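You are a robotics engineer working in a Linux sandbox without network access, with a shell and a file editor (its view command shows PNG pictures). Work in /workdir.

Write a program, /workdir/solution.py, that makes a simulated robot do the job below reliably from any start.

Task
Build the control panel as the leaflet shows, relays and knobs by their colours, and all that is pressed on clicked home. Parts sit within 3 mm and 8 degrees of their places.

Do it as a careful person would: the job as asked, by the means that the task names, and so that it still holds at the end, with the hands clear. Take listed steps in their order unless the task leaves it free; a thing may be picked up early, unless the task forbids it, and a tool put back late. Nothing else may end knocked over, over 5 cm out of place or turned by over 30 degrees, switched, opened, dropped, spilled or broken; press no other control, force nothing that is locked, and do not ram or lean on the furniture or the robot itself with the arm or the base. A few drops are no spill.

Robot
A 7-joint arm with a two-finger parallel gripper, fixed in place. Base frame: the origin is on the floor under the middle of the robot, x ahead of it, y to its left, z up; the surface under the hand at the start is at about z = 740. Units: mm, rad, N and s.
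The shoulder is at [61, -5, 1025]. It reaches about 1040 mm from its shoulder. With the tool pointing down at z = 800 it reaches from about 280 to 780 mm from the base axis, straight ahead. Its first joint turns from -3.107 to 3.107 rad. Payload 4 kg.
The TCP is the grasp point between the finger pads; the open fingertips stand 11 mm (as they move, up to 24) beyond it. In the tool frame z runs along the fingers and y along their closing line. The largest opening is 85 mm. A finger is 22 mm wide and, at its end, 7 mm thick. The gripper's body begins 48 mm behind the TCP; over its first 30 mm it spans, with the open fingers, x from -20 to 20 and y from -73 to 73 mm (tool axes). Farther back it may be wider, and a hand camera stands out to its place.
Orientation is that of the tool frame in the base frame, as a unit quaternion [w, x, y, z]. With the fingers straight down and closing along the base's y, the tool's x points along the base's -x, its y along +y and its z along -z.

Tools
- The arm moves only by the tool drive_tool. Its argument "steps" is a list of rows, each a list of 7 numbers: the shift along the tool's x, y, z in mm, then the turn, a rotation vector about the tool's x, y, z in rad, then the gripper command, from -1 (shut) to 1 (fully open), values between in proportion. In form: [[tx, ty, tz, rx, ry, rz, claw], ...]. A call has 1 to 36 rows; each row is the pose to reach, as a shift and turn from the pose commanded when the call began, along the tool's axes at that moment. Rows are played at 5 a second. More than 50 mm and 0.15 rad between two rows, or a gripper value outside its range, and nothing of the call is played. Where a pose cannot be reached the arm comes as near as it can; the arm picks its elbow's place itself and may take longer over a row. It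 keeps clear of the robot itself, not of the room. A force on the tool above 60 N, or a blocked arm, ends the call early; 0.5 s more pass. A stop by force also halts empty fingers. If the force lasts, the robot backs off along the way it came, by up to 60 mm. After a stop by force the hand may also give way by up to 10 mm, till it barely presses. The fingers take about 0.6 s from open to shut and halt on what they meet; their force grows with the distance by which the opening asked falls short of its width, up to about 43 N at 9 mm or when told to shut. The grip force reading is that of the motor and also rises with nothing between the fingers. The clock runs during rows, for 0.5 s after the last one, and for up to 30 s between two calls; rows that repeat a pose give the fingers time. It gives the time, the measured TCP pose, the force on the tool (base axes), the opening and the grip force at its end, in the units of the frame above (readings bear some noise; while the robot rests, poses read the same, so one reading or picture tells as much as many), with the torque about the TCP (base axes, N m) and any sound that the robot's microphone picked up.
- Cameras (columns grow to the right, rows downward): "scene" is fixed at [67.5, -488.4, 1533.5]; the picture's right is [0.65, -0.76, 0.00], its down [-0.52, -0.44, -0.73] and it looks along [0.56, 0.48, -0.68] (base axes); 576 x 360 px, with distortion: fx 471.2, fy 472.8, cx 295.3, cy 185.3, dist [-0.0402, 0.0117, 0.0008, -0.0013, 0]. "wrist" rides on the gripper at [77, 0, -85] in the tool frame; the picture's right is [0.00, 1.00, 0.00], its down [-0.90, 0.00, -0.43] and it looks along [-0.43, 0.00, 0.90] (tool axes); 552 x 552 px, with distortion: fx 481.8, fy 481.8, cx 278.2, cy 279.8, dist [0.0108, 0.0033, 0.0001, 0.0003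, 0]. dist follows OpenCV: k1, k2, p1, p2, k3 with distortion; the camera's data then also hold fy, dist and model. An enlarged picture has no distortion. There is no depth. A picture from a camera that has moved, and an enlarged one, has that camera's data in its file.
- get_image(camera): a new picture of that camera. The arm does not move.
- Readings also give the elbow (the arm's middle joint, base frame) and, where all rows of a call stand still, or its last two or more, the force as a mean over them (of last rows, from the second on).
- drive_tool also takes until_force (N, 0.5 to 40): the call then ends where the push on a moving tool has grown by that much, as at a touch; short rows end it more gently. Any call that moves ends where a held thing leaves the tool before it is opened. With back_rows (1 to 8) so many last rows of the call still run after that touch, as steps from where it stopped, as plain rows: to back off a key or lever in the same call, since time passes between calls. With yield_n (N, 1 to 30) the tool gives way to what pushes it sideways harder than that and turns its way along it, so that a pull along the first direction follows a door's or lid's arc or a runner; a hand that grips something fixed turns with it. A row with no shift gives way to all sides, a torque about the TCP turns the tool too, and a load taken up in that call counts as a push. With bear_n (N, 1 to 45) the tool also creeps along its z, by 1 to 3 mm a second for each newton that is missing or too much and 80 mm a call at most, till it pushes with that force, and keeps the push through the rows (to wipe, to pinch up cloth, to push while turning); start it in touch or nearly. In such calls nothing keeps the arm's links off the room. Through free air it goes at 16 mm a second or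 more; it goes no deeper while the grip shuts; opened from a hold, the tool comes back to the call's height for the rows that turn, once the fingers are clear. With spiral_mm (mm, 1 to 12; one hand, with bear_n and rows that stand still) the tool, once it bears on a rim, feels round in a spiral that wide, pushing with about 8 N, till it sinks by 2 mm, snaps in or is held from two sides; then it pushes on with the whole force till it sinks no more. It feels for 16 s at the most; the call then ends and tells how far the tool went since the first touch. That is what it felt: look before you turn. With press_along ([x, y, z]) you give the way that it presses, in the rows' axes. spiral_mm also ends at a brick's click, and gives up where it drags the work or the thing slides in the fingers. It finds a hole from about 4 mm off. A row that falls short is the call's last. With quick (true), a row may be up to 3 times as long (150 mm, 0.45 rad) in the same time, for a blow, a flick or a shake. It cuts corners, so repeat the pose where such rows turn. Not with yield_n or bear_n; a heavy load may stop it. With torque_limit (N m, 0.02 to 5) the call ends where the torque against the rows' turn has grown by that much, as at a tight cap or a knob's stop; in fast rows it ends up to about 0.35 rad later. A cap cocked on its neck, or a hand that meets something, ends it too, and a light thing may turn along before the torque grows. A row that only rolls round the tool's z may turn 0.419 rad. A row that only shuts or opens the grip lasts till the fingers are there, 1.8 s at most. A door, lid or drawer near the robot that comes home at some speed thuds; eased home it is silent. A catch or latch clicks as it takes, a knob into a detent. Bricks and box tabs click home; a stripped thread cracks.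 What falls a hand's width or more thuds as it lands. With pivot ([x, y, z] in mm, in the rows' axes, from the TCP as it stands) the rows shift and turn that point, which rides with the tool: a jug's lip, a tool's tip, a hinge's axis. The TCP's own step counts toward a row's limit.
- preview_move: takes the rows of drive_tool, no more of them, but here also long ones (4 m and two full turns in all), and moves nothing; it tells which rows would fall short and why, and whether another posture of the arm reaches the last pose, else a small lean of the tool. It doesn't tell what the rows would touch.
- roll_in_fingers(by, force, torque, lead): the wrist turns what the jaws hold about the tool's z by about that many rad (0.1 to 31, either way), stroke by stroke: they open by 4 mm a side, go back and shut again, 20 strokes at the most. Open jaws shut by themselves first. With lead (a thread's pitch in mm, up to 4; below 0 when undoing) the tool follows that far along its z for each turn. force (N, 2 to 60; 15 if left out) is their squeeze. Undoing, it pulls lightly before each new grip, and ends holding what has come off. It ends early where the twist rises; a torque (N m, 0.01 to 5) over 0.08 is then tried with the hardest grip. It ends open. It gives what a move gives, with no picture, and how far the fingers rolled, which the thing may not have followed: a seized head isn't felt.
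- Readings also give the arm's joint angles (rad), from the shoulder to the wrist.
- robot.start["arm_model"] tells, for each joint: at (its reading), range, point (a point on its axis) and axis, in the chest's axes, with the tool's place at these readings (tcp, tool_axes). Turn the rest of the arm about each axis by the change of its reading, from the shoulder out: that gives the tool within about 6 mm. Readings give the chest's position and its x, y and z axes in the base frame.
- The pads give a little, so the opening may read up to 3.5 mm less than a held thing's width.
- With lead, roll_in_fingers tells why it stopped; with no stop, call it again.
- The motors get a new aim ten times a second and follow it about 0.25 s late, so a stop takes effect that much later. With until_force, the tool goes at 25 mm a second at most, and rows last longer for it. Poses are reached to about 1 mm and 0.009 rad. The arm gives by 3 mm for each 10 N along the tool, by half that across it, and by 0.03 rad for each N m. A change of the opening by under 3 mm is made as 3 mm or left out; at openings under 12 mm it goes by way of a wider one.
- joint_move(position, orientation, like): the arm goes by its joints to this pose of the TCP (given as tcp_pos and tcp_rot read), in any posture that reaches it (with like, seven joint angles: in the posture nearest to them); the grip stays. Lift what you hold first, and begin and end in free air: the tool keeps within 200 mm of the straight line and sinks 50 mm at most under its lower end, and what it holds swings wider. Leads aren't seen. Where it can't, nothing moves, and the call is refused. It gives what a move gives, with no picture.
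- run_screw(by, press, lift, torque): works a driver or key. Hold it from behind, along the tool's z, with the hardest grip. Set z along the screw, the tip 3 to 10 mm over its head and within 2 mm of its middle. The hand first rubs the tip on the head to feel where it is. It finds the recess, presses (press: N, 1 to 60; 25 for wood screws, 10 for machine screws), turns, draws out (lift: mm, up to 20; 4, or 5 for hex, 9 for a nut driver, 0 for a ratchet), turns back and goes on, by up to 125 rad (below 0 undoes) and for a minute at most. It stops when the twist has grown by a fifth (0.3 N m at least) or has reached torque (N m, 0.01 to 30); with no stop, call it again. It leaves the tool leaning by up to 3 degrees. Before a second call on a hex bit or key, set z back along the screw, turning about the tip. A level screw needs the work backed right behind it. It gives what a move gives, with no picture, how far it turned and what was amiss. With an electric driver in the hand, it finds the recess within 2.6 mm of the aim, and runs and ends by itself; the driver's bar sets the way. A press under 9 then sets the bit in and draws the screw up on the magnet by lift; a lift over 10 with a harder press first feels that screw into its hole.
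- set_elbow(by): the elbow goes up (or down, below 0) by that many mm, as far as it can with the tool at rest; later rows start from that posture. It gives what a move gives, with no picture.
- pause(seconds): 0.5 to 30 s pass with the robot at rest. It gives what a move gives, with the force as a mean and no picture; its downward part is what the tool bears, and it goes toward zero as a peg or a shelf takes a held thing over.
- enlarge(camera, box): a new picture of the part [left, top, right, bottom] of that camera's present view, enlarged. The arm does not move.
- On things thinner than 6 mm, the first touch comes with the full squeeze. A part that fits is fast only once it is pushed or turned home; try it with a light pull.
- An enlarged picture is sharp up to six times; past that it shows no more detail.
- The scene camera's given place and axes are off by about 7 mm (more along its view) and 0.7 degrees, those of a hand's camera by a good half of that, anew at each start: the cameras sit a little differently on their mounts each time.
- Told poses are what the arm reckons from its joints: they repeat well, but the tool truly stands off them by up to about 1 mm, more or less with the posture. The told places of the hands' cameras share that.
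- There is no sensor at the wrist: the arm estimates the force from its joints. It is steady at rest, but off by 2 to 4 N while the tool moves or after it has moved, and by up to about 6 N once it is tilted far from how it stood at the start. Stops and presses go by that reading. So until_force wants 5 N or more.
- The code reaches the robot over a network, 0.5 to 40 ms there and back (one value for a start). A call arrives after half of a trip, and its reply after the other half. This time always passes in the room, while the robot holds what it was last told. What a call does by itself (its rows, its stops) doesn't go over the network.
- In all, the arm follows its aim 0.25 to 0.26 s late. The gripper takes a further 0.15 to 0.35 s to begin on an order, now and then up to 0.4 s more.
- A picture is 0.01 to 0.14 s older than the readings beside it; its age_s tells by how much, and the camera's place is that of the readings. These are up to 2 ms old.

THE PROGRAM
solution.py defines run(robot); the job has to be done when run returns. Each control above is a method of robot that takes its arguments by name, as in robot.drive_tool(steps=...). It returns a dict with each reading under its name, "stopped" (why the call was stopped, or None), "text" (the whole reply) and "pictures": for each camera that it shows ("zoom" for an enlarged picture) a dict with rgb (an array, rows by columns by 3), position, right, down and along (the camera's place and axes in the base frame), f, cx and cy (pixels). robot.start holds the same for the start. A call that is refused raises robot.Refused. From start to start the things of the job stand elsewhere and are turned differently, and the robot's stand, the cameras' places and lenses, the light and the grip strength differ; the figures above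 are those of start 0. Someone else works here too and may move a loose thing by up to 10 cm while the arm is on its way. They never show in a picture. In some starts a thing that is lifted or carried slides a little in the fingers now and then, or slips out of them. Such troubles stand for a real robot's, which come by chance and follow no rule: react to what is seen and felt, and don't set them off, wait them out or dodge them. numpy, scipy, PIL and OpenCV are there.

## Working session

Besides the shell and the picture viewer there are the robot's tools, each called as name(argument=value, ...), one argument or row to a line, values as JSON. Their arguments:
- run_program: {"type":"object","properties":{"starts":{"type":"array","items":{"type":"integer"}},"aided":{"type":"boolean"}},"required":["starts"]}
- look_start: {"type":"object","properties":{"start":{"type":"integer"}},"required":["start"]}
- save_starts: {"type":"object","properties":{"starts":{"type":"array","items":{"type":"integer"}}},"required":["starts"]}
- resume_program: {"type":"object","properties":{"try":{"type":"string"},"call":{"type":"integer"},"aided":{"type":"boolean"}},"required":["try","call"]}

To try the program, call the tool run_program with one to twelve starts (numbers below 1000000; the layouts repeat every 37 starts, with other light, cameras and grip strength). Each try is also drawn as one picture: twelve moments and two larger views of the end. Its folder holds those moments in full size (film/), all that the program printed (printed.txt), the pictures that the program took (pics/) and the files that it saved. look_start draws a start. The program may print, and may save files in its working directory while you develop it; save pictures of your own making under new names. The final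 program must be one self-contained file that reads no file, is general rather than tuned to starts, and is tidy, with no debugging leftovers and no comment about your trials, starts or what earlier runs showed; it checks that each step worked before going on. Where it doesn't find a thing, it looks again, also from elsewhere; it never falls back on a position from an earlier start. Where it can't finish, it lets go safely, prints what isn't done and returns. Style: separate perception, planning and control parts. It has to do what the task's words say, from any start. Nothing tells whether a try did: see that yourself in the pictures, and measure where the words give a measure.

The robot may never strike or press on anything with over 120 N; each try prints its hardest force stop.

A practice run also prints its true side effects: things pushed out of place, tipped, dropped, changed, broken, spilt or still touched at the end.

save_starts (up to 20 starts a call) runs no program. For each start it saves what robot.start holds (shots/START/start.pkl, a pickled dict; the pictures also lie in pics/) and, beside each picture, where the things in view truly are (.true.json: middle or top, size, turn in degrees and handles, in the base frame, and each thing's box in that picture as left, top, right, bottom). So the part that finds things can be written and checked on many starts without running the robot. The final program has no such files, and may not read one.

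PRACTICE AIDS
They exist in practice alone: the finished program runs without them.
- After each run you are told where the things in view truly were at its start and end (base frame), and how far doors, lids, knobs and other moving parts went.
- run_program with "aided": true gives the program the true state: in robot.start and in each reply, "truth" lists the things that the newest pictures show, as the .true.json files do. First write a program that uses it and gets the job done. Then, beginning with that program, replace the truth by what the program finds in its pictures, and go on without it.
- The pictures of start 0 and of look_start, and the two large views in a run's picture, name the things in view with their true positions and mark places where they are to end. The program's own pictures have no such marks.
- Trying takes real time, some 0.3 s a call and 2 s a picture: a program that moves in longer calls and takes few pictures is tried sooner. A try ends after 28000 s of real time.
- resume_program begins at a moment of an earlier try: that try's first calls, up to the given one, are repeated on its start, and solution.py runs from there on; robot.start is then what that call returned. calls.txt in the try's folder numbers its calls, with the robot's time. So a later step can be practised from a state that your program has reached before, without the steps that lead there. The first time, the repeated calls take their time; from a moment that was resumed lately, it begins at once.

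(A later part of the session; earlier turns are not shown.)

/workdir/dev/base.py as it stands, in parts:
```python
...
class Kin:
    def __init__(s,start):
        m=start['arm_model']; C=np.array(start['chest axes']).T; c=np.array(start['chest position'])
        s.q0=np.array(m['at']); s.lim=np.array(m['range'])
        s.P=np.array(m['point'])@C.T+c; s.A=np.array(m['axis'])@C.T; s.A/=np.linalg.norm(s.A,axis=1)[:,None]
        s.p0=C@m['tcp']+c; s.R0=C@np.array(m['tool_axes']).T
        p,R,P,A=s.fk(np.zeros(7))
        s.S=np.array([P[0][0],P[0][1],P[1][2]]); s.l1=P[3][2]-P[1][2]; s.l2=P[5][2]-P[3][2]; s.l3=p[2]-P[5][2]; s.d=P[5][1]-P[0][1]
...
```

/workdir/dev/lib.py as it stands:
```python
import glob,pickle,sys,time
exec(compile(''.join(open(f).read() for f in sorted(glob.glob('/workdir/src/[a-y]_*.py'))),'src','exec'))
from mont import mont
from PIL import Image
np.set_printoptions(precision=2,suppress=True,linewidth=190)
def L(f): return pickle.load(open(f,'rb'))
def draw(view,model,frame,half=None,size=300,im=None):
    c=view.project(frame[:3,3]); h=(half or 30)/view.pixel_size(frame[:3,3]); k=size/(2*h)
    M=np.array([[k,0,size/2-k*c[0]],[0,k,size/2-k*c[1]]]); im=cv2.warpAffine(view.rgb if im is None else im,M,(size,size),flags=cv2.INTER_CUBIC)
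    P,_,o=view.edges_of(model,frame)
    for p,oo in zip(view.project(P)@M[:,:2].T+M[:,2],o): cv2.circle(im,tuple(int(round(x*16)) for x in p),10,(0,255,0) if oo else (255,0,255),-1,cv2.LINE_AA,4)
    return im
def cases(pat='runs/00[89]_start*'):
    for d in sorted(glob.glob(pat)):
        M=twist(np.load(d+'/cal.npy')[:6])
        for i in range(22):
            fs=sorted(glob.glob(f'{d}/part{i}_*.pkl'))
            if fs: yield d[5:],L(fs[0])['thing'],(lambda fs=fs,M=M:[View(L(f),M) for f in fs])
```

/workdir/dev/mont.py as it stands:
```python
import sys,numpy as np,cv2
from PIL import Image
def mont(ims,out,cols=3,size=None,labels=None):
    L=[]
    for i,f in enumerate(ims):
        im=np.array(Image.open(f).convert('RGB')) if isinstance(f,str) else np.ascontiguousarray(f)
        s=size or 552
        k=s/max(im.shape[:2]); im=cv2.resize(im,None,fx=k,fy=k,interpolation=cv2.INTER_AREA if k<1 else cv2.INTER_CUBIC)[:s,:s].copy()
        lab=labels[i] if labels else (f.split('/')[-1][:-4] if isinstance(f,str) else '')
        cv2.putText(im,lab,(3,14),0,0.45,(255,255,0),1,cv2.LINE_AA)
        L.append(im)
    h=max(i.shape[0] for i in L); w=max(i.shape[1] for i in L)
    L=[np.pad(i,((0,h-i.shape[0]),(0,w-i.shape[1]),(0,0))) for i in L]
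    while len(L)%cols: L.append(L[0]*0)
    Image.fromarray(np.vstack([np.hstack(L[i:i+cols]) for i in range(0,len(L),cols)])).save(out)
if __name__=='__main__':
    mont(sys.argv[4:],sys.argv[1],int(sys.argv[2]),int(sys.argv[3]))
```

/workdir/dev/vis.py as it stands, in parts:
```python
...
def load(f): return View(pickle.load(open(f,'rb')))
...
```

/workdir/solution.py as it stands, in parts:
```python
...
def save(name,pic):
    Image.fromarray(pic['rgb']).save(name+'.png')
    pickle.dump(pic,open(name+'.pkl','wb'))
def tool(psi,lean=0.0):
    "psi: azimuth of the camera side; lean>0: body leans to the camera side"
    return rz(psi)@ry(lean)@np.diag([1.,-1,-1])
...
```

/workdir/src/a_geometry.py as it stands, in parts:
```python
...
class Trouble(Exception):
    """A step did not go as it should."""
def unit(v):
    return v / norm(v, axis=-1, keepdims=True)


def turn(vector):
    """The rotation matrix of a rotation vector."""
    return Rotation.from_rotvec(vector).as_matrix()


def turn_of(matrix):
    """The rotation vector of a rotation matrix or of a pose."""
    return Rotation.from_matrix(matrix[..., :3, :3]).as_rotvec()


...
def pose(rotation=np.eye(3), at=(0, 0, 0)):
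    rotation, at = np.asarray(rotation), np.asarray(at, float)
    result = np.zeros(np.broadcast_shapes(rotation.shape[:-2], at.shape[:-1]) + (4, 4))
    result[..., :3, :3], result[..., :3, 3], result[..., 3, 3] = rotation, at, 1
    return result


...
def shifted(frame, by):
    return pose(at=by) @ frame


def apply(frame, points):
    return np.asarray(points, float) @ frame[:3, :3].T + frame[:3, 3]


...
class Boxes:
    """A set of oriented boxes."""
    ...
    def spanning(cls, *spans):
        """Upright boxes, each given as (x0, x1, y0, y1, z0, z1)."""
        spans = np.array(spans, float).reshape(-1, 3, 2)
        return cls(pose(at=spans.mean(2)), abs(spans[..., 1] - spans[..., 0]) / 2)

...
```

View /workdir/runs/003_start0/leafbig.png

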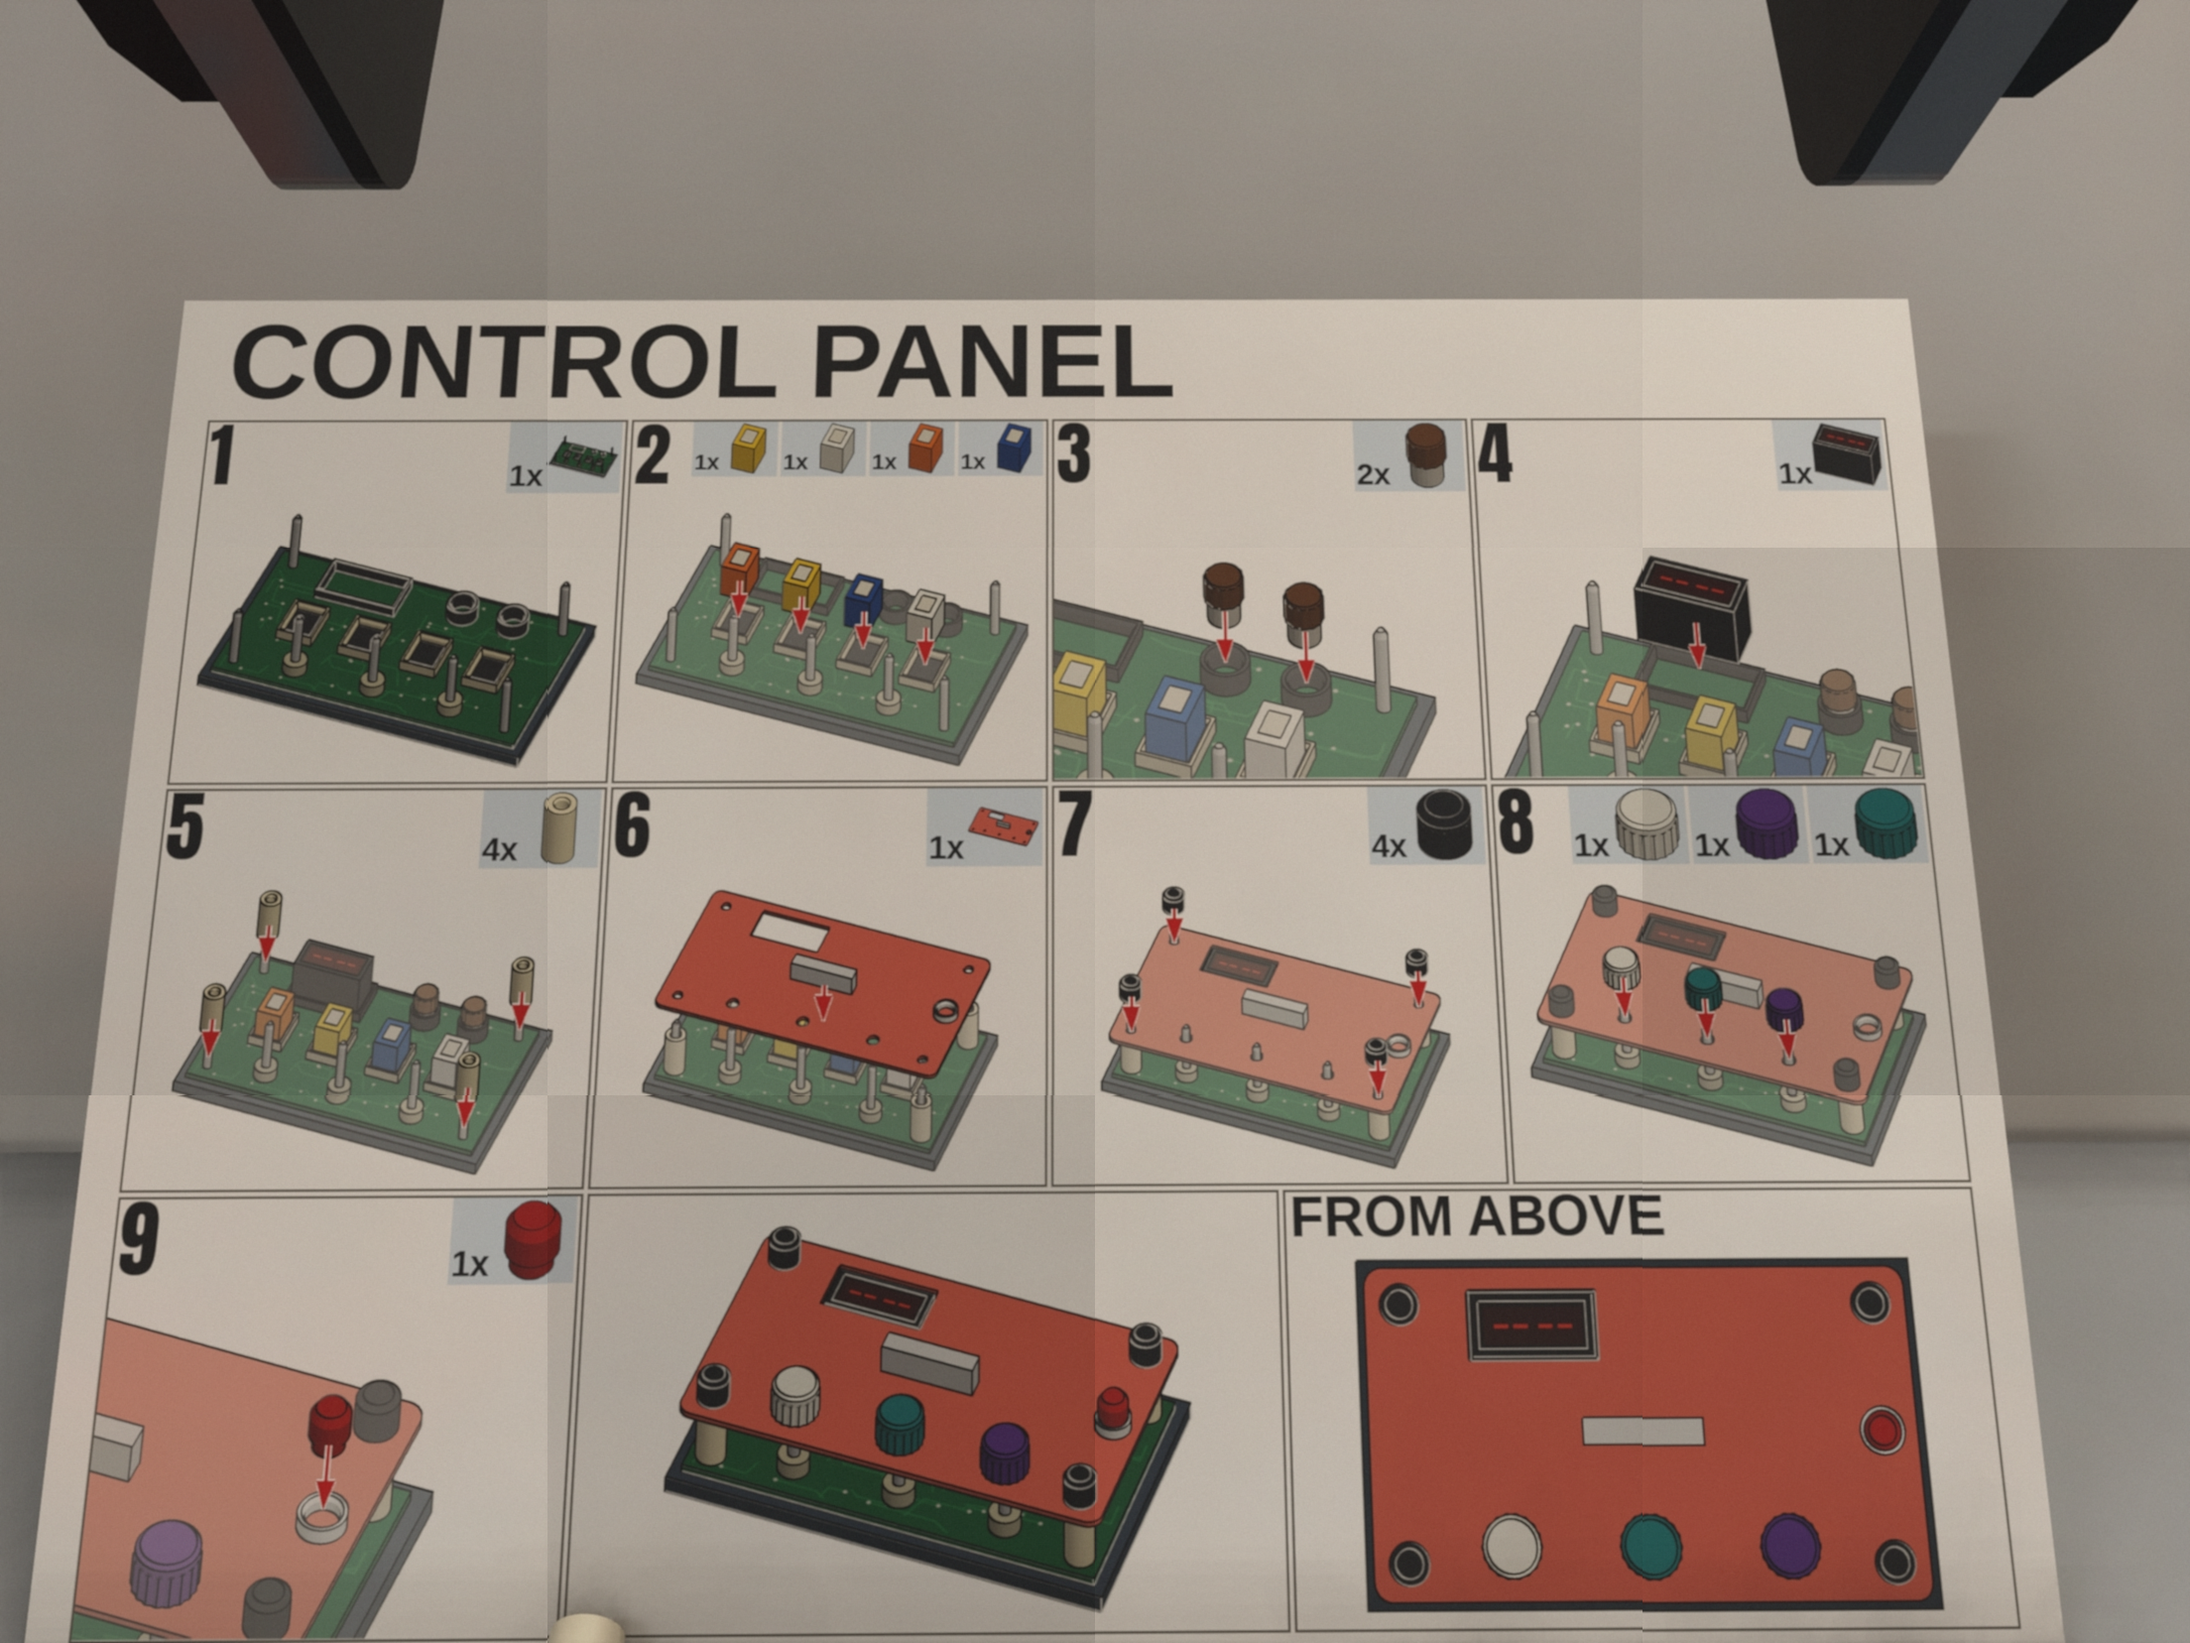

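View /workdir/start0/pics/000_scene.png

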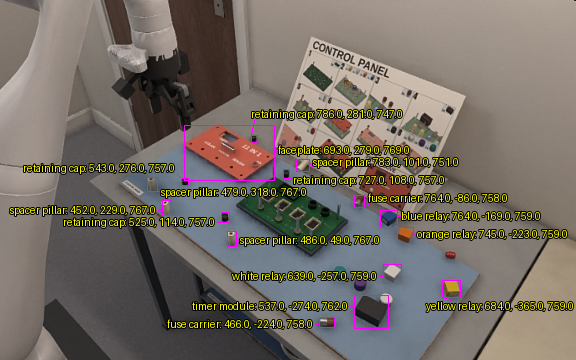

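```bash
cd /workdir && python -c "
import json,glob
f=sorted(glob.glob('shots/0/pics/*.true.json')); print(f)
d=json.load(open(f[0])); 
for t in (d if isinstance(d,list) else d['things'])[:16]: print(t)
"; ls runs runs/008_start0 | head -60; cat dev/cal_first.py
```

```text
['shots/0/pics/000_scene.true.json', 'shots/0/pics/000_wrist.true.json']
{'name': 'spacer pillar', 'centre': [486.0, 49.0, 767.0], 'size': [15.0, 15.0, 34.0], 'yaw': -101.0, 'tilt': 0, 'foot_top_z': [750.0, 784.0], 'box': [227, 231, 236, 246]}
{'name': 'spacer pillar', 'centre': [452.0, 229.0, 767.0], 'size': [15.0, 15.0, 34.0], 'yaw': 58.0, 'tilt': 0, 'foot_top_z': [750.0, 784.0], 'box': [162, 200, 171, 215]}
{'name': 'spacer pillar', 'centre': [783.0, 101.0, 751.0], 'size': [15.0, 15.0, 34.0], 'yaw': -96.0, 'tilt': 75, 'foot_top_z': [737.0, 765.0], 'box': [296, 159, 309, 171]}
{'name': 'spacer pillar', 'centre': [479.0, 318.0, 767.0], 'size': [15.0, 15.0, 34.0], 'yaw': -1.0, 'tilt': 0, 'foot_top_z': [750.0, 784.0], 'box': [147, 177, 157, 191]}
{'name': 'faceplate', 'centre': [693.0, 279.0, 769.0], 'size': [220.0, 124.0, 19.0], 'yaw': -90.0, 'tilt': 0, 'foot_top_z': [760.0, 779.0], 'box': [184, 125, 274, 180]}
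{'name': 'blue relay', 'centre': [764.0, -169.0, 759.0], 'size': [18.0, 24.0, 27.0], 'yaw': -5.0, 'tilt': 90, 'foot_top_z': [750.0, 768.0], 'box': [380, 210, 397, 227]}
{'name': 'orange relay', 'centre': [745.0, -223.0, 759.0], 'size': [18.0, 24.0, 27.0], 'yaw': -49.0, 'tilt': 90, 'foot_top_z': [750.0, 768.0], 'box': [397, 227, 413, 243]}
{'name': 'white relay', 'centre': [639.0, -257.0, 759.0], 'size': [18.0, 24.0, 27.0], 'yaw': 0.0, 'tilt': 90, 'foot_top_z': [750.0, 768.0], 'box': [383, 264, 401, 283]}
{'name': 'yellow relay', 'centre': [684.0, -365.0, 759.0], 'size': [18.0, 24.0, 27.0], 'yaw': 27.0, 'tilt': 90, 'foot_top_z': [750.0, 768.0], 'box': [442, 280, 460, 297]}
{'name': 'fuse carrier', 'centre': [764.0, -86.0, 758.0], 'size': [17.0, 17.0, 27.0], 'yaw': 168.0, 'tilt': 90, 'foot_top_z': [750.0, 767.0], 'box': [354, 195, 364, 207]}
{'name': 'fuse carrier', 'centre': [466.0, -224.0, 758.0], 'size': [17.0, 17.0, 27.0], 'yaw': 118.0, 'tilt': 90, 'foot_top_z': [750.0, 767.0], 'box': [319, 317, 334, 327]}
{'name': 'timer module', 'centre': [537.0, -274.0, 762.0], 'size': [50.0, 24.0, 36.0], 'yaw': 98.0, 'tilt': 90, 'foot_top_z': [750.0, 774.0], 'box': [354, 295, 388, 328]}
{'name': 'retaining cap', 'centre': [525.0, 114.0, 757.0], 'size': [16.0, 16.0, 15.0], 'yaw': 104.0, 'tilt': 0, 'foot_top_z': [750.0, 765.0], 'box': [221, 212, 229, 222]}
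{'name': 'retaining cap', 'centre': [543.0, 276.0, 757.0], 'size': [16.0, 16.0, 15.0], 'yaw': -100.0, 'tilt': 0, 'foot_top_z': [750.0, 765.0], 'box': [181, 178, 188, 185]}
{'name': 'retaining cap', 'centre': [786.0, 281.0, 747.0], 'size': [16.0, 16.0, 15.0], 'yaw': -54.0, 'tilt': 0, 'foot_top_z': [740.0, 755.0], 'box': [251, 135, 257, 142]}
{'name': 'retaining cap', 'centre': [727.0, 108.0, 757.0], 'size': [16.0, 16.0, 15.0], 'yaw': -175.0, 'tilt': 0, 'foot_top_z': [750.0, 765.0], 'box': [283, 169, 289, 178]}
runs:
002_start0
003_start0
004_start8
005_start0
006_start0
007_start0
008_start0
008_start11
008_start3
008_start5
008_start6
009_start6

runs/008_start0:
cal.npy
cal0.pkl
cal1.pkl
cal2.pkl
cal3.pkl
cal5.pkl
cal6.pkl
cal7.pkl
calls.txt
film
film.png
leaf.pkl
part0_0.pkl
part0_1.pkl
part0_2.pkl
part10_0.pkl
part10_1.pkl
part10_2.pkl
part11_0.pkl
part11_1.pkl
part11_2.pkl
part12_0.pkl
part12_1.pkl
part12_2.pkl
part13_0.pkl
part13_1.pkl
part13_2.pkl
part14_0.pkl
part14_1.pkl
part14_2.pkl
part15_0.pkl
part15_1.pkl
part15_2.pkl
part1_0.pkl
part1_1.pkl
part1_2.pkl
part2_0.pkl
part2_1.pkl
part2_2.pkl
part3_0.pkl
part3_1.pkl
part3_2.pkl
part4_0.pkl
part4_1.pkl
part4_2.pkl
import sys,glob; sys.path.insert(0,'dev')
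from vis import *; from mont import mont
from PIL import Image
np.set_printoptions(precision=3,suppress=True,linewidth=190)
res=0.5
tm=np.zeros((81,341),np.float32)
for y in (-66,-22,22,66):
    c=170+y*2; tm[40-32:40+33,c-26:c+27]=1; tm[40-26:40+27,c-20:c+21]=-0.3
def model(x):
    P=[];N=[];S=[]
    for y in (-66,-22,22,66):
        for hx,hy,s in ((x[12],x[13],-1),(x[14],x[15],1)):
            p,n=rect_pts(0,y,0,hx,hy); P.append(p);N.append(n);S+=[s]*len(p)
    T=twist(x[6:12]); return app(T,np.vstack(P)),np.vstack(N)@T[:3,:3].T,np.array(S)
for st,B in ((0,(618,-10)),(3,(635,11)),(5,(635,103)),(6,(596,14)),(11,(483,53))):
    V=[load(f) for f in sorted(glob.glob(f'runs/008_start{st}/cal*.pkl'))]
    cs=[]
    for v in V:
        im=v.rect(pose(t=[*B,775]),60,130,res)[...,0].astype(np.float32)
        m=cv2.matchTemplate(im,tm,cv2.TM_CCOEFF_NORMED); _,b,_,l=cv2.minMaxLoc(m)
        c=np.array([B[0]+60-(l[1]+40)*res,B[1]+130-(l[0]+170)*res,775]); cs.append(v.project(c))
    def r0(x): return np.r_[np.concatenate([v.project(x[6:],v.told@twist(x[:6]))-c for v,c in zip(V,cs)]),x[:3]/4,x[3:6]/0.007]
    x=least_squares(r0,np.r_[np.zeros(6),650,0,770]).x
    x=np.r_[x,0,0,0,15.7,12.7,13.5,10.5,1,0,0]
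    for reach in (3,2,1.5,1.5):
        P,N,S=model(x)
        for v in V: v.T=v.told@twist(x[:6])
        E=[edges(v,P,N,reach,S) for v in V]
        def r1(x,w=1e3):
            P,_,_=model(x)
            return np.concatenate([((((v.project(P,v.told@twist(x[:6]))-276)*x[16]+276+x[17:19]-e)*n).sum(1))[ok] for v,(e,n,ok) in zip(V,E)]+[(x[16:]-[1,0,0])*w*np.array([100,1,1])])
        s=least_squares(r1,x,loss='soft_l1',f_scale=0.3,x_scale='jac'); x=s.x
    print(st,len(V),round(np.std(s.fun),3),x[:16])
    s=least_squares(r1,x,loss='soft_l1',f_scale=0.3,x_scale='jac',args=(0,)); print('   free',round(np.std(s.fun),3),s.x[:9],s.x[16:],V[0].K[:2,2],V[0].raw['dist'][:2])
    P,N,S=model(x); out=[]
    for v,(e,n,ok) in zip(V,E):
        v.T=v.told@twist(x[:6])
        s=least_squares(lambda d:(((v.project(P+d)-e)*n).sum(1))[ok],np.zeros(3),loss='soft_l1',f_scale=0.3); out.append(np.round(s.x,2))
    print('   ',*out)
    M=[np.linalg.inv(pose(Rot.from_quat(np.roll(v.raw['tcp_rot'],-1)).as_matrix(),v.raw['tcp_pos']))@v.told for v in V]
    print('    mount',np.mean([m[:3,3] for m in M],0),np.std([m[:3,3] for m in M],0),np.mean([m[:3,:3] for m in M],0).round(4).T.ravel().tolist())
    np.save(f'runs/008_start{st}/cal.npy',x)
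```

```bash
cd /workdir && cat > /tmp/s.py <<'E'
import sys; sys.path.insert(0,'dev')
exec(open('dev/lib.py').read())
ims=[L(f'runs/008_start5/sur{i}.pkl')['rgb'] for i in range(8)]+[L('runs/008_start5/leaf.pkl')['rgb']]
mont(ims,'view/m.png',3,500,[str(i) for i in range(9)])
E
python /tmp/s.py
```

```text
(no output)
```

View /workdir/view/m.png

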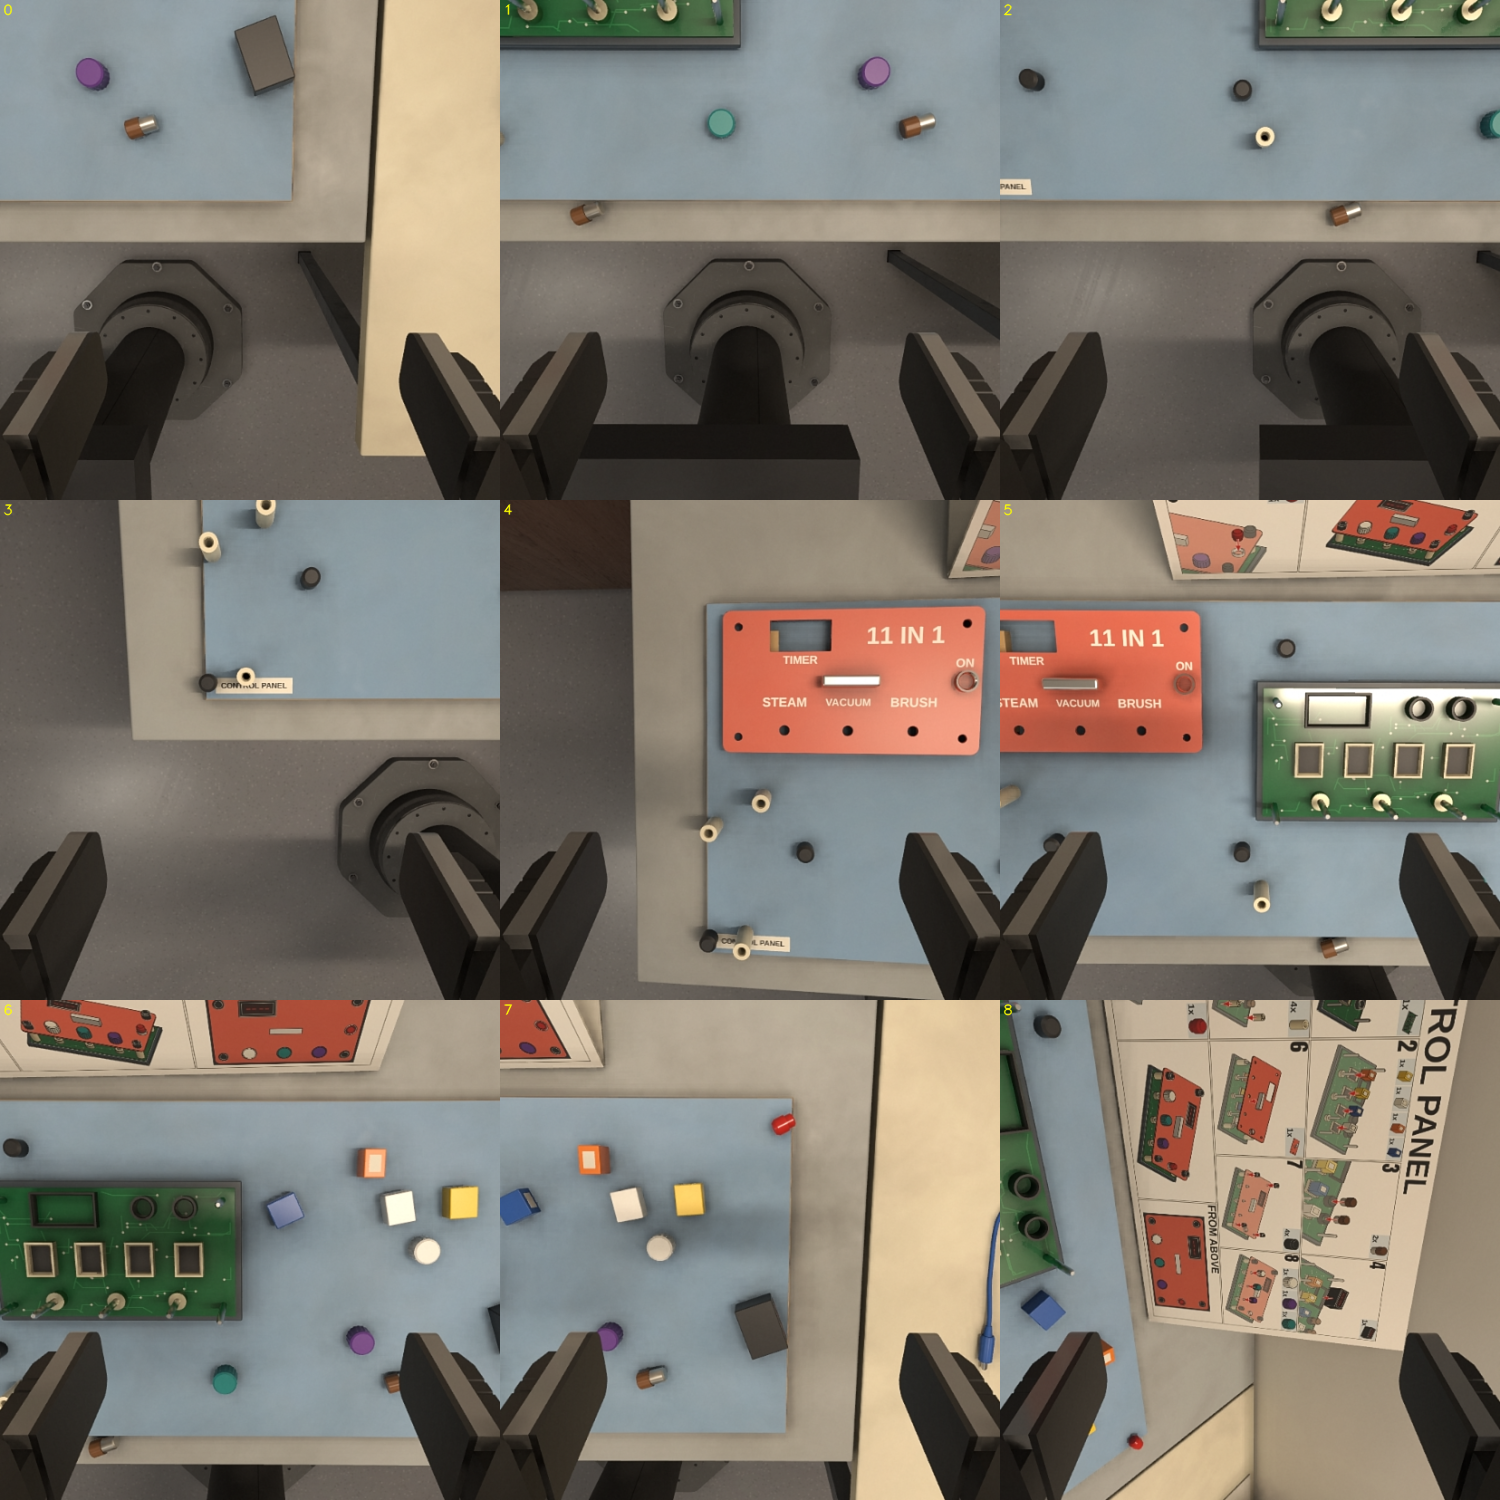

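```bash
cd /workdir && cat > src/m_kinematics.py <<'E'

# ======================================================================================
# Planning: the arm and the hand
# ======================================================================================

CAMERA = pose(np.array([[0, 1, 0], [-0.9026, 0, -0.4305], [-0.4305, 0, 0.9026]]).T, (77.3, -0.3, -85.7))
DOWN = np.diag([1.0, -1.0, -1.0])  # fingers down, with the camera on the far side
WIDEST = 85.2


def finger_reach(gap):
    """How far the fingertips stand beyond the TCP."""
    return np.sqrt(55 ** 2 - ((gap - 14) / 2) ** 2) - 31


def hand(gap, closing_to=None):
    """The hand in the tool frame, as it sweeps from one opening to a smaller one. The pads come first."""
    out, tip = gap / 2, finger_reach(gap)
    inner, far = (out, tip) if closing_to is None else (closing_to / 2, max(tip, finger_reach(closing_to)))
    finger = [(11, inner, out + 7.5, tip - 38, far), (8, out + 7, out + 13, tip - 40, tip - 6),
              (20, inner, out + 31, tip - 55, tip - 38), (20, 0, min(out + 50, 73), -90, tip - 55)]
    return Boxes.spanning(*[(-x, x, side * y0, side * y1, z0, z1) for x, y0, y1, z0, z1 in finger for side in (1, -1)],
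                          (-42, 42, -45, 45, -350, -85), (-60, -41, -19, 19, -120, -84),
                          (42, 99, -12, 12, -120, -86), (40, 85, -46, 46, -170, -140))


class Kinematics:
    """The arm as a shoulder, an elbow that points up, and a wrist."""

    LOW = np.array([-2.6, -1.2, -1.0, 0.2, -2.0, 0.3, -2.85])
    HIGH = np.array([2.6, 1.75, 1.0, 2.43, 2.0, 1.97, 2.85])

    def __init__(self, start):
        model, chest = start["arm_model"], pose(np.array(start["chest axes"]).T, start["chest position"])
        self.readings = np.array(model["at"])
        self.points, self.axes = apply(chest, model["point"]), unit(np.array(model["axis"]) @ chest[:3, :3].T)
        self.tool = chest @ pose(np.array(model["tool_axes"]).T, model["tcp"])
        links = [link[0] for link in self.links(np.zeros((1, 7)))]
        joints = [apply(link, point) for link, point in zip(links, self.points)]
        self.shoulder, self.offset = np.array([*joints[0][:2], joints[1][2]]), joints[5][1] - joints[0][1]
        self.lengths = np.diff([joints[1][2], joints[3][2], joints[5][2], (links[-1] @ self.tool)[2, 3]])

    def links(self, joints):
        turns = [turn(np.outer(change, axis)) for change, axis in zip((joints - self.readings).T, self.axes)]
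        return list(itertools.accumulate((pose(r, point - r @ point) for r, point in zip(turns, self.points)), np.matmul))

    def forward(self, joints):
        return self.links(joints)[-1] @ self.tool

    def inverse(self, tools):
        """The joint angles for tool poses, and their margin to the working range (below 0: out of reach)."""
        upper, fore, last = self.lengths
        x, y, z = (tools[:, :3, 3] - last * tools[:, :3, 2] - self.shoulder).T
        out = np.sqrt((x * x + y * y - self.offset ** 2).clip(1))
        bend = ((out ** 2 + z * z - upper ** 2 - fore ** 2) / (2 * upper * fore)).clip(-1, 1)
        q1, q4 = np.arctan2(y, x) - np.arctan2(self.offset, out), np.arccos(bend)
        q2 = np.arctan2(out, z) - np.arctan2(fore * np.sin(q4), upper + fore * bend)
        wrist = turn(np.outer(-q2 - q4, Y)) @ turn(np.outer(-q1, Z)) @ tools[:, :3, :3]
        joints = np.stack([q1, q2, 0 * q1, q4, -np.arctan2(wrist[:, 1, 2], wrist[:, 0, 2]),
                           np.arccos(wrist[:, 2, 2].clip(-1, 1)), np.arctan2(wrist[:, 2, 1], wrist[:, 2, 0])], 1)
        return joints, np.minimum(joints - self.LOW, self.HIGH - joints).min(1)

E
cat > /tmp/s.py <<'E'
import sys; sys.path.insert(0,'dev')
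exec(open('dev/lib.py').read())
import json
for s in range(12):
    st=L(f'shots/{s}/start.pkl'); k=Kinematics(st)
    q=np.array([[.3,.5,0,1.3,.6,1.2,-1.]]); T=k.forward(q)
    print(s,k.shoulder,k.offset.round(1),k.lengths,k.inverse(T)[0][0]-q[0],st['tcp_pos'],st['chest position'])
d=json.load(open('shots/5/pics/000_scene.true.json'))
for t in (d if isinstance(d,list) else d['things']): print(t['name'],t['centre'],t['yaw'],t['tilt'])
E
python /tmp/s.py
```

```text
0 [  59.9     0.12 1024.8 ] 1.1 [420.79 314.27 309.5 ] [ 0.  0.  0.  0.  0. -0. -0.] [500.6, 210.9, 999.9] [-0.1, 0.1, 1024.8]
1 [  59.9    0.1 1024.9] 1.2 [420.71 314.38 309.5 ] [ 0.  0.  0.  0.  0. -0. -0.] [397.2, 305.0, 1038.2] [-0.1, 0.1, 1024.9]
2 [  59.8    -0.08 1024.9 ] 1.2 [420.74 314.37 309.5 ] [ 0.  0.  0.  0.  0. -0. -0.] [332.4, -360.1, 1056.2] [-0.2, -0.1, 1024.9]
3 [  59.8     0.12 1024.8 ] 1.2 [420.76 314.37 309.5 ] [ 0. -0.  0.  0.  0. -0. -0.] [511.9, -181.6, 996.8] [-0.2, 0.1, 1024.8]
4 [  60.      0.12 1024.6 ] 1.2 [420.74 314.36 309.5 ] [ 0.  0.  0.  0.  0. -0. -0.] [458.4, 291.6, 1068.0] [0.0, 0.1, 1024.6]
5 [  60.     -0.08 1024.9 ] 1.2 [420.81 314.34 309.5 ] [ 0. -0.  0.  0.  0. -0. -0.] [454.7, 150.6, 1097.7] [0.0, -0.1, 1024.9]
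6 [  59.9     0.12 1024.8 ] 1.2 [420.81 314.35 309.5 ] [ 0.  0.  0.  0.  0. -0. -0.] [338.4, -315.1, 1083.4] [-0.1, 0.1, 1024.8]
7 [  59.8     0.02 1024.6 ] 1.2 [420.74 314.36 309.5 ] [ 0.  0.  0.  0.  0. -0. -0.] [441.6, -128.5, 1039.1] [-0.2, 0.0, 1024.6]
8 [  60.1     0.12 1024.8 ] 1.2 [420.73 314.33 309.5 ] [ 0.  0.  0.  0.  0. -0. -0.] [287.8, -311.7, 1085.3] [0.1, 0.1, 1024.8]
9 [  59.9     0.02 1024.8 ] 1.1 [420.8  314.39 309.5 ] [ 0.  0.  0.  0.  0. -0. -0.] [352.6, -295.2, 1034.3] [-0.1, -0.0, 1024.8]
10 [  59.9     0.02 1024.7 ] 1.1 [420.73 314.36 309.5 ] [ 0. -0.  0.  0.  0. -0. -0.] [287.1, -359.4, 1068.2] [-0.1, -0.0, 1024.7]
11 [  60.1   -0.1 1024.6] 1.1 [420.73 314.39 309.5 ] [ 0. -0.  0.  0.  0. -0. -0.] [439.2, 276.7, 1083.5] [0.1, -0.1, 1024.6]
spacer pillar [492.0, 214.0, 767.0] -118.0 0
spacer pillar [562.0, 498.0, 767.0] 91.0 0
spacer pillar [589.0, 453.0, 767.0] 139.0 0
spacer pillar [458.0, 469.0, 767.0] 11.0 0
faceplate [693.0, 379.0, 769.0] -90.0 0
blue relay [670.0, -45.0, 759.0] 78.0 90
orange relay [711.0, -119.0, 763.0] -90.0 0
white relay [672.0, -146.0, 759.0] 8.0 90
yellow relay [677.0, -201.0, 759.0] -171.0 90
fuse carrier [425.0, 138.0, 748.0] -160.0 90
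fuse carrier [503.0, -159.0, 758.0] -28.0 90
timer module [558.0, -266.0, 762.0] 20.0 90
retaining cap [532.0, 233.0, 757.0] -33.0 0
retaining cap [540.0, 414.0, 757.0] 27.0 0
retaining cap [452.0, 503.0, 757.0] -29.0 0
retaining cap [724.0, 194.0, 757.0] -63.0 0
```

```bash
cd /workdir && cat > src/r_arm.py <<'E'

# ======================================================================================
# Control: the arm
# ======================================================================================

def between(start, end, shift=45.0, angle=0.135):
    """Evenly spaced poses on the straight way from one pose to another, without the first."""
    way, rotation = end[:3, 3] - start[:3, 3], turn_of(end @ inv(start))
    count = int(max(norm(way) / shift, norm(rotation) / angle)) + 1
    shares = np.arange(1, count + 1)[:, None] / count
    return pose(turn(shares * rotation) @ start[:3, :3], start[:3, 3] + shares * way)


class Arm:
    """The robot's controls, in terms of poses in the base frame."""

    def __init__(self, robot):
        self.robot, self.opening = robot, WIDEST
        self.note(robot.start)

    def note(self, reply):
        self.tool = pose(Rotation.from_quat(np.roll(reply["tcp_rot"], -1)).as_matrix(), reply["tcp_pos"])
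        self.joints, self.gap = np.array(reply["joint angles"]), reply["finger_gap"]
        self.force = np.array(reply.get("mean force", reply["contact_force"]))
        return reply

    def drive(self, poses, origin=None, **options):
        steps = inv(self.tool if origin is None else origin) @ np.array(poses)
        claw = np.full((len(steps), 1), np.clip(2 * self.opening / WIDEST - 1, -1, 1))
        return self.note(self.robot.drive_tool(steps=np.hstack([steps[:, :3, 3], turn_of(steps), claw]).tolist(), **options))

    def follow(self, waypoints, shift=45.0):
        rows = np.concatenate([[self.tool]] + [between(a, b, shift) for a, b in zip([self.tool, *waypoints], waypoints)])
        for first in range(1, len(rows), 36):
            reply = self.drive(rows[first:first + 36], rows[first - 1])
            if reply["stopped"]:
                raise Trouble(reply["stopped"])

    def settle(self, target):
        for _ in range(3):
            if norm(target[:3, 3] - self.tool[:3, 3]) > 0.25 or norm(turn_of(target @ inv(self.tool))) > 0.005:
                self.drive([target])

    def set_opening(self, opening):
        self.opening = opening
        return self.drive([self.tool] * 3)

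E
cat src/a_*.py src/b_*.py src/m_*.py src/r_*.py > solution.py; cat >> solution.py <<'E'
from PIL import Image
import pickle
def brief(r): return ' | '.join(l for l in r['text'].split('\n') if not l.startswith(('chest','elbow','joints allow','joint angles','tcp_rot')))
def tr(r,name): return [(t['centre'],t['yaw'],t['tilt']) for t in r['truth'] if name in t['name']]
def run(robot):
    a=Arm(robot); k=Kinematics(robot.start)
    def travel(T):
        q,m=k.inverse(T[None]); path=k.forward(np.linspace(a.joints,q[0],12))[1:-1]
        a.follow([*path,T])
    def P(x,y,z,psi=0): return pose(turn(psi*Z)@DOWN,(x,y,z))
    def snap(n):
        p=robot.enlarge(camera='wrist',box=[158,312,398,552])['pictures']['zoom']; Image.fromarray(p['rgb']).save(n+'.png'); pickle.dump(dict(p,tool=a.tool,gap=a.gap),open(n+'.pkl','wb'))
    def job(name,src,dst,tip,w,seat,n,psi=0,**kw):
        R=finger_reach(w)
        a.opening=w+12
        travel(P(*src,860,psi)); a.follow([P(*src,750+tip+R+25,psi)]); a.settle(P(*src,750+tip+R+25,psi))
        r=a.drive(between(a.tool,P(*src,750+tip+R,psi),5),until_force=10); a.settle(P(*src,750+tip+R,psi))
        snap(n+'a')
        r=a.set_opening(0); print(n,'shut',brief(r),tr(r,name))
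        a.follow([P(*src,860,psi)]); snap(n+'b'); travel(P(*dst,860,psi))
        T=P(*dst,750+seat+tip+R,psi)
        a.follow([shifted(T,kw['entry']*Z)]); a.settle(shifted(T,kw['entry']*Z)); snap(n+'c')
        r=a.drive(between(a.tool,shifted(T,-4*Z),2),until_force=7); print(n,'touch',T[2,3],brief(r),tr(r,name))
        for f in kw['forces']:
            r=a.drive([a.tool]*6,bear_n=f); print(n,'bear',f,brief(r),tr(r,name))
        r=a.drive([a.tool]*8,bear_n=2); print(n,'ease',brief(r))
        r=a.set_opening(w+10); snap(n+'d'); a.follow([P(*dst,870,psi)]); print(tr(robot.pause(seconds=0.5),name))
    job('orange',(711,-119),(627,173),12,18,18,'r',entry=14,forces=(15,30,45))
    job('pillar',(492,214),(583,203),16,15,18,'p',entry=52,forces=())
    job('cap',(532,233),(583,11),2,16,55,'c',entry=15,forces=(15,30,45))
E
python -c "import solution"
```

```text
(no output)
```

run_program(
  starts=[5],
  aided=true,
)

```text
start 5: the program ran to its end; ended at 96 s after 79 calls; force stops 0; side effects: none; picture: runs/010_start5/film.png
truly, at the start (base frame, mm): spacer pillar middle [492.0, 214.0, 767.0], turned -118.0 degrees; spacer pillar middle [562.0, 498.0, 767.0], turned 91.0 degrees; spacer pillar middle [589.0, 453.0, 767.0], turned 139.0 degrees; spacer pillar middle [458.0, 469.0, 767.0], turned 11.0 degrees; faceplate middle [693.0, 379.0, 769.0], turned -90.0 degrees; blue relay middle [670.0, -45.0, 759.0], turned 78.0 degrees; orange relay middle [711.0, -119.0, 763.0], turned -90.0 degrees; white relay middle [672.0, -146.0, 759.0], turned 8.0 degrees; yellow relay middle [677.0, -201.0, 759.0], turned -171.0 degrees; fuse carrier middle [425.0, 138.0, 748.0], turned -160.0 degrees; fuse carrier middle [503.0, -159.0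, 758.0], turned -28.0 degrees; timer module middle [558.0, -266.0, 762.0], turned 20.0 degrees; retaining cap middle [532.0, 233.0, 757.0], turned -33.0 degrees; retaining cap middle [540.0, 414.0, 757.0], turned 27.0 degrees; retaining cap middle [452.0, 503.0, 757.0], turned -29.0 degrees; retaining cap middle [724.0, 194.0, 757.0], turned -63.0 degrees
truly, at the end (base frame, mm): spacer pillar middle [584.0, 203.0, 785.0], turned -116.0 degrees; spacer pillar middle [562.0, 498.0, 767.0], turned 91.0 degrees; spacer pillar middle [589.0, 453.0, 767.0], turned 139.0 degrees; spacer pillar middle [458.0, 469.0, 767.0], turned 11.0 degrees; faceplate middle [693.0, 379.0, 769.0], turned -90.0 degrees; blue relay middle [670.0, -45.0, 759.0], turned 79.0 degrees; orange relay middle [627.0, 173.0, 784.0], turned -90.0 degrees; white relay middle [672.0, -146.0, 759.0], turned 8.0 degrees; yellow relay middle [677.0, -201.0, 759.0], turned -173.0 degrees; fuse carrier middle [425.0, 138.0, 748.0], turned -160.0 degrees; fuse carrier middle [504.0, -159.0, 759.0], turned 17.0 degrees; timer module middle [558.0, -266.0, 762.0], turned 20.0 degrees; retaining cap middle [583.0, 11.0, 813.0], turned -23.0 degrees; retaining cap middle [540.0, 414.0, 757.0], turned 27.0 degrees; retaining cap middle [452.0, 503.0, 757.0], turned -29.0 degrees; retaining cap middle [724.0, 194.0, 757.0], turned -63.0 degrees
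0], 139.0, 0), ([458.0, 469.0, 767.0], 11.0, 0)]
p ease clock: 61.0 | tcp_pos: [583.2, 202.8, 807.8] | contact_force: [-0.4, 1.0, 2.8] | mean force: [-0.91, 0.27, 2.0] | torque: [0.13, -0.13, 0.09] | finger_gap: 14.1 | grip_force: 47.1
[([584.0, 203.0, 785.0], -116.0, 0), ([562.0, 498.0, 767.0], 91.0, 0), ([589.0, 453.0, 767.0], 139.0, 0), ([458.0, 469.0, 767.0], 11.0, 0)]
c shut clock: 75.8 | tcp_pos: [532.7, 233.7, 775.7] | contact_force: [-0.5, -2.0, -0.6] | mean force: [-0.42, -1.93, -0.54] | torque: [0.25, -0.11, 0.08] | finger_gap: 15.6 | grip_force: 46.2 [([532.0, 234.0, 758.0], -33.0, 0), ([540.0, 414.0, 757.0], 27.0, 0), ([452.0, 503.0, 757.0], -29.0, 0), ([724.0, 194.0, 757.0], -63.0, 0)]
c touch 830.99090833947 clock: 85.0 | tcp_pos: [583.6, 11.1, 831.9] | contact_force: [0.2, 0.0, 1.8] | torque: [0.18, -0.05, 0.16] | finger_gap: 15.6 | grip_force: 46.8 | stopped in row 10: the force on the tool changed by as much as was asked; the commanded pose now lies on the row's line, as far along as the tool got [([583.0, 11.0, 814.0], -33.0, 0), ([540.0, 414.0, 757.0], 27.0, 0), ([452.0, 503.0, 757.0], -29.0, 0), ([724.0, 194.0, 757.0], -63.0, 0)]
c bear 15 clock: 86.7 | tcp_pos: [584.1, 11.0, 830.9] | contact_force: [-2.4, 0.2, 14.3] | mean force: [-2.42, 0.61, 12.59] | torque: [0.16, -0.05, 0.18] | finger_gap: 15.6 | grip_force: 47.1 [([584.0, 11.0, 813.0], -33.0, 0), ([540.0, 414.0, 757.0], 27.0, 0), ([452.0, 503.0, 757.0], -29.0, 0), ([724.0, 194.0, 757.0], -63.0, 0)]
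c bear 30 clock: 88.4 | tcp_pos: [584.3, 11.3, 829.0] | contact_force: [-8.4, 0.0, 29.6] | mean force: [-7.79, -0.01, 27.46] | torque: [0.25, 0.07, 0.14] | finger_gap: 15.6 | grip_force: 46.8 | heard: snap [([583.0, 11.0, 813.0], -29.0, 0), ([540.0, 414.0, 757.0], 27.0, 0), ([452.0, 503.0, 757.0], -29.0, 0), ([724.0, 194.0, 757.0], -63.0, 0)]
c bear 45 clock: 90.1 | tcp_pos: [587.7, 11.5, 807.0] | contact_force: [-3.1, 0.0, 29.3] | mean force: [-5.23, -0.13, 29.67] | torque: [0.23, -0.06, 0.13] | finger_gap: 15.6 | grip_force: 46.9 [([583.0, 11.0, 813.0], -23.0, 0), ([540.0, 414.0, 757.0], 27.0, 0), ([452.0, 503.0, 757.0], -29.0, 0), ([724.0, 194.0, 757.0], -63.0, 0)]
c ease clock: 92.2 | tcp_pos: [587.5, 11.5, 806.8] | contact_force: [6.7, 0.5, 1.9] | mean force: [5.64, 0.35, 4.89] | torque: [0.24, -0.19, 0.16] | finger_gap: 15.3 | grip_force: 47.1
[([583.0, 11.0, 813.0], -23.0, 0), ([540.0, 414.0, 757.0], 27.0, 0), ([452.0, 503.0, 757.0], -29.0, 0), ([724.0, 194.0, 757.0], -63.0, 0)]
```

```bash
cd /workdir && cut -c1-330 runs/010_start5/printed.txt | head -10; cd runs/010_start5; python ../../dev/mont.py ../../view/m.png 4 350 {r,p,c}{a,b,c,d}.png
```

```text
r shut clock: 15.5 | tcp_pos: [710.5, -118.9, 785.3] | contact_force: [0.4, -1.1, -1.8] | mean force: [0.17, -1.2, -1.87] | torque: [0.1, 0.08, 0.06] | finger_gap: 18.0 | grip_force: 46.5 [([711.0, -119.0, 764.0], -90.0, 0)]
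r touch 803.9636243346451 clock: 24.8 | tcp_pos: [627.0, 173.6, 806.4] | contact_force: [0.5, -2.6, -0.2] | torque: [0.4, -0.01, 0.09] | finger_gap: 18.0 | grip_force: 46.9 | stopped in row 10: the force on the tool changed by as much as was asked; the commanded pose now lies on the row's line, as far along as the tool got [([62
r bear 15 clock: 26.5 | tcp_pos: [626.9, 173.6, 805.4] | contact_force: [-4.5, -4.9, 15.0] | mean force: [-4.22, -4.59, 12.82] | torque: [0.44, 0.19, 0.08] | finger_gap: 18.0 | grip_force: 46.9 [([628.0, 173.0, 784.0], -90.0, 0)]
r bear 30 clock: 28.2 | tcp_pos: [626.6, 173.4, 805.1] | contact_force: [-11.5, -5.3, 29.0] | mean force: [-11.4, -5.42, 28.13] | torque: [0.27, 0.18, 0.05] | finger_gap: 18.0 | grip_force: 47.0 | heard: snap [([627.0, 173.0, 784.0], -90.0, 0)]
r bear 45 clock: 29.9 | tcp_pos: [627.0, 173.5, 804.3] | contact_force: [-17.7, -7.0, 44.9] | mean force: [-17.01, -6.99, 42.56] | torque: [0.21, 0.33, 0.05] | finger_gap: 18.0 | grip_force: 46.9 [([627.0, 173.0, 784.0], -90.0, 0)]
r ease clock: 32.0 | tcp_pos: [627.0, 173.5, 804.4] | contact_force: [-1.3, -2.6, 2.7] | mean force: [-3.65, -3.37, 8.86] | torque: [0.41, -0.18, 0.07] | finger_gap: 18.0 | grip_force: 46.8
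[([627.0, 173.0, 784.0], -90.0, 0)]
p shut clock: 45.5 | tcp_pos: [492.1, 213.9, 789.9] | contact_force: [0.3, -2.2, 0.3] | mean force: [0.14, -2.18, 0.27] | torque: [0.34, 0.0, 0.01] | finger_gap: 14.1 | grip_force: 46.7 [([492.0, 214.0, 767.0], -116.0, 0), ([562.0, 498.0, 767.0], 91.0, 0), ([589.0, 453.0, 767.0], 139.0, 0), ([458.0, 469.0, 767.0], 11.0, 0)]
p touch 807.9977272257681 clock: 58.9 | tcp_pos: [583.6, 203.0, 807.7] | contact_force: [-1.6, -0.5, 1.6] | torque: [0.08, -0.09, 0.09] | finger_gap: 14.1 | grip_force: 47.1 | stopped in row 29: the force on the tool changed by as much as was asked; the commanded pose now lies on the row's line, as far along as the tool got [([5
p ease clock: 61.0 | tcp_pos: [583.2, 202.8, 807.8] | contact_force: [-0.4, 1.0, 2.8] | mean force: [-0.91, 0.27, 2.0] | torque: [0.13, -0.13, 0.09] | finger_gap: 14.1 | grip_force: 47.1
```

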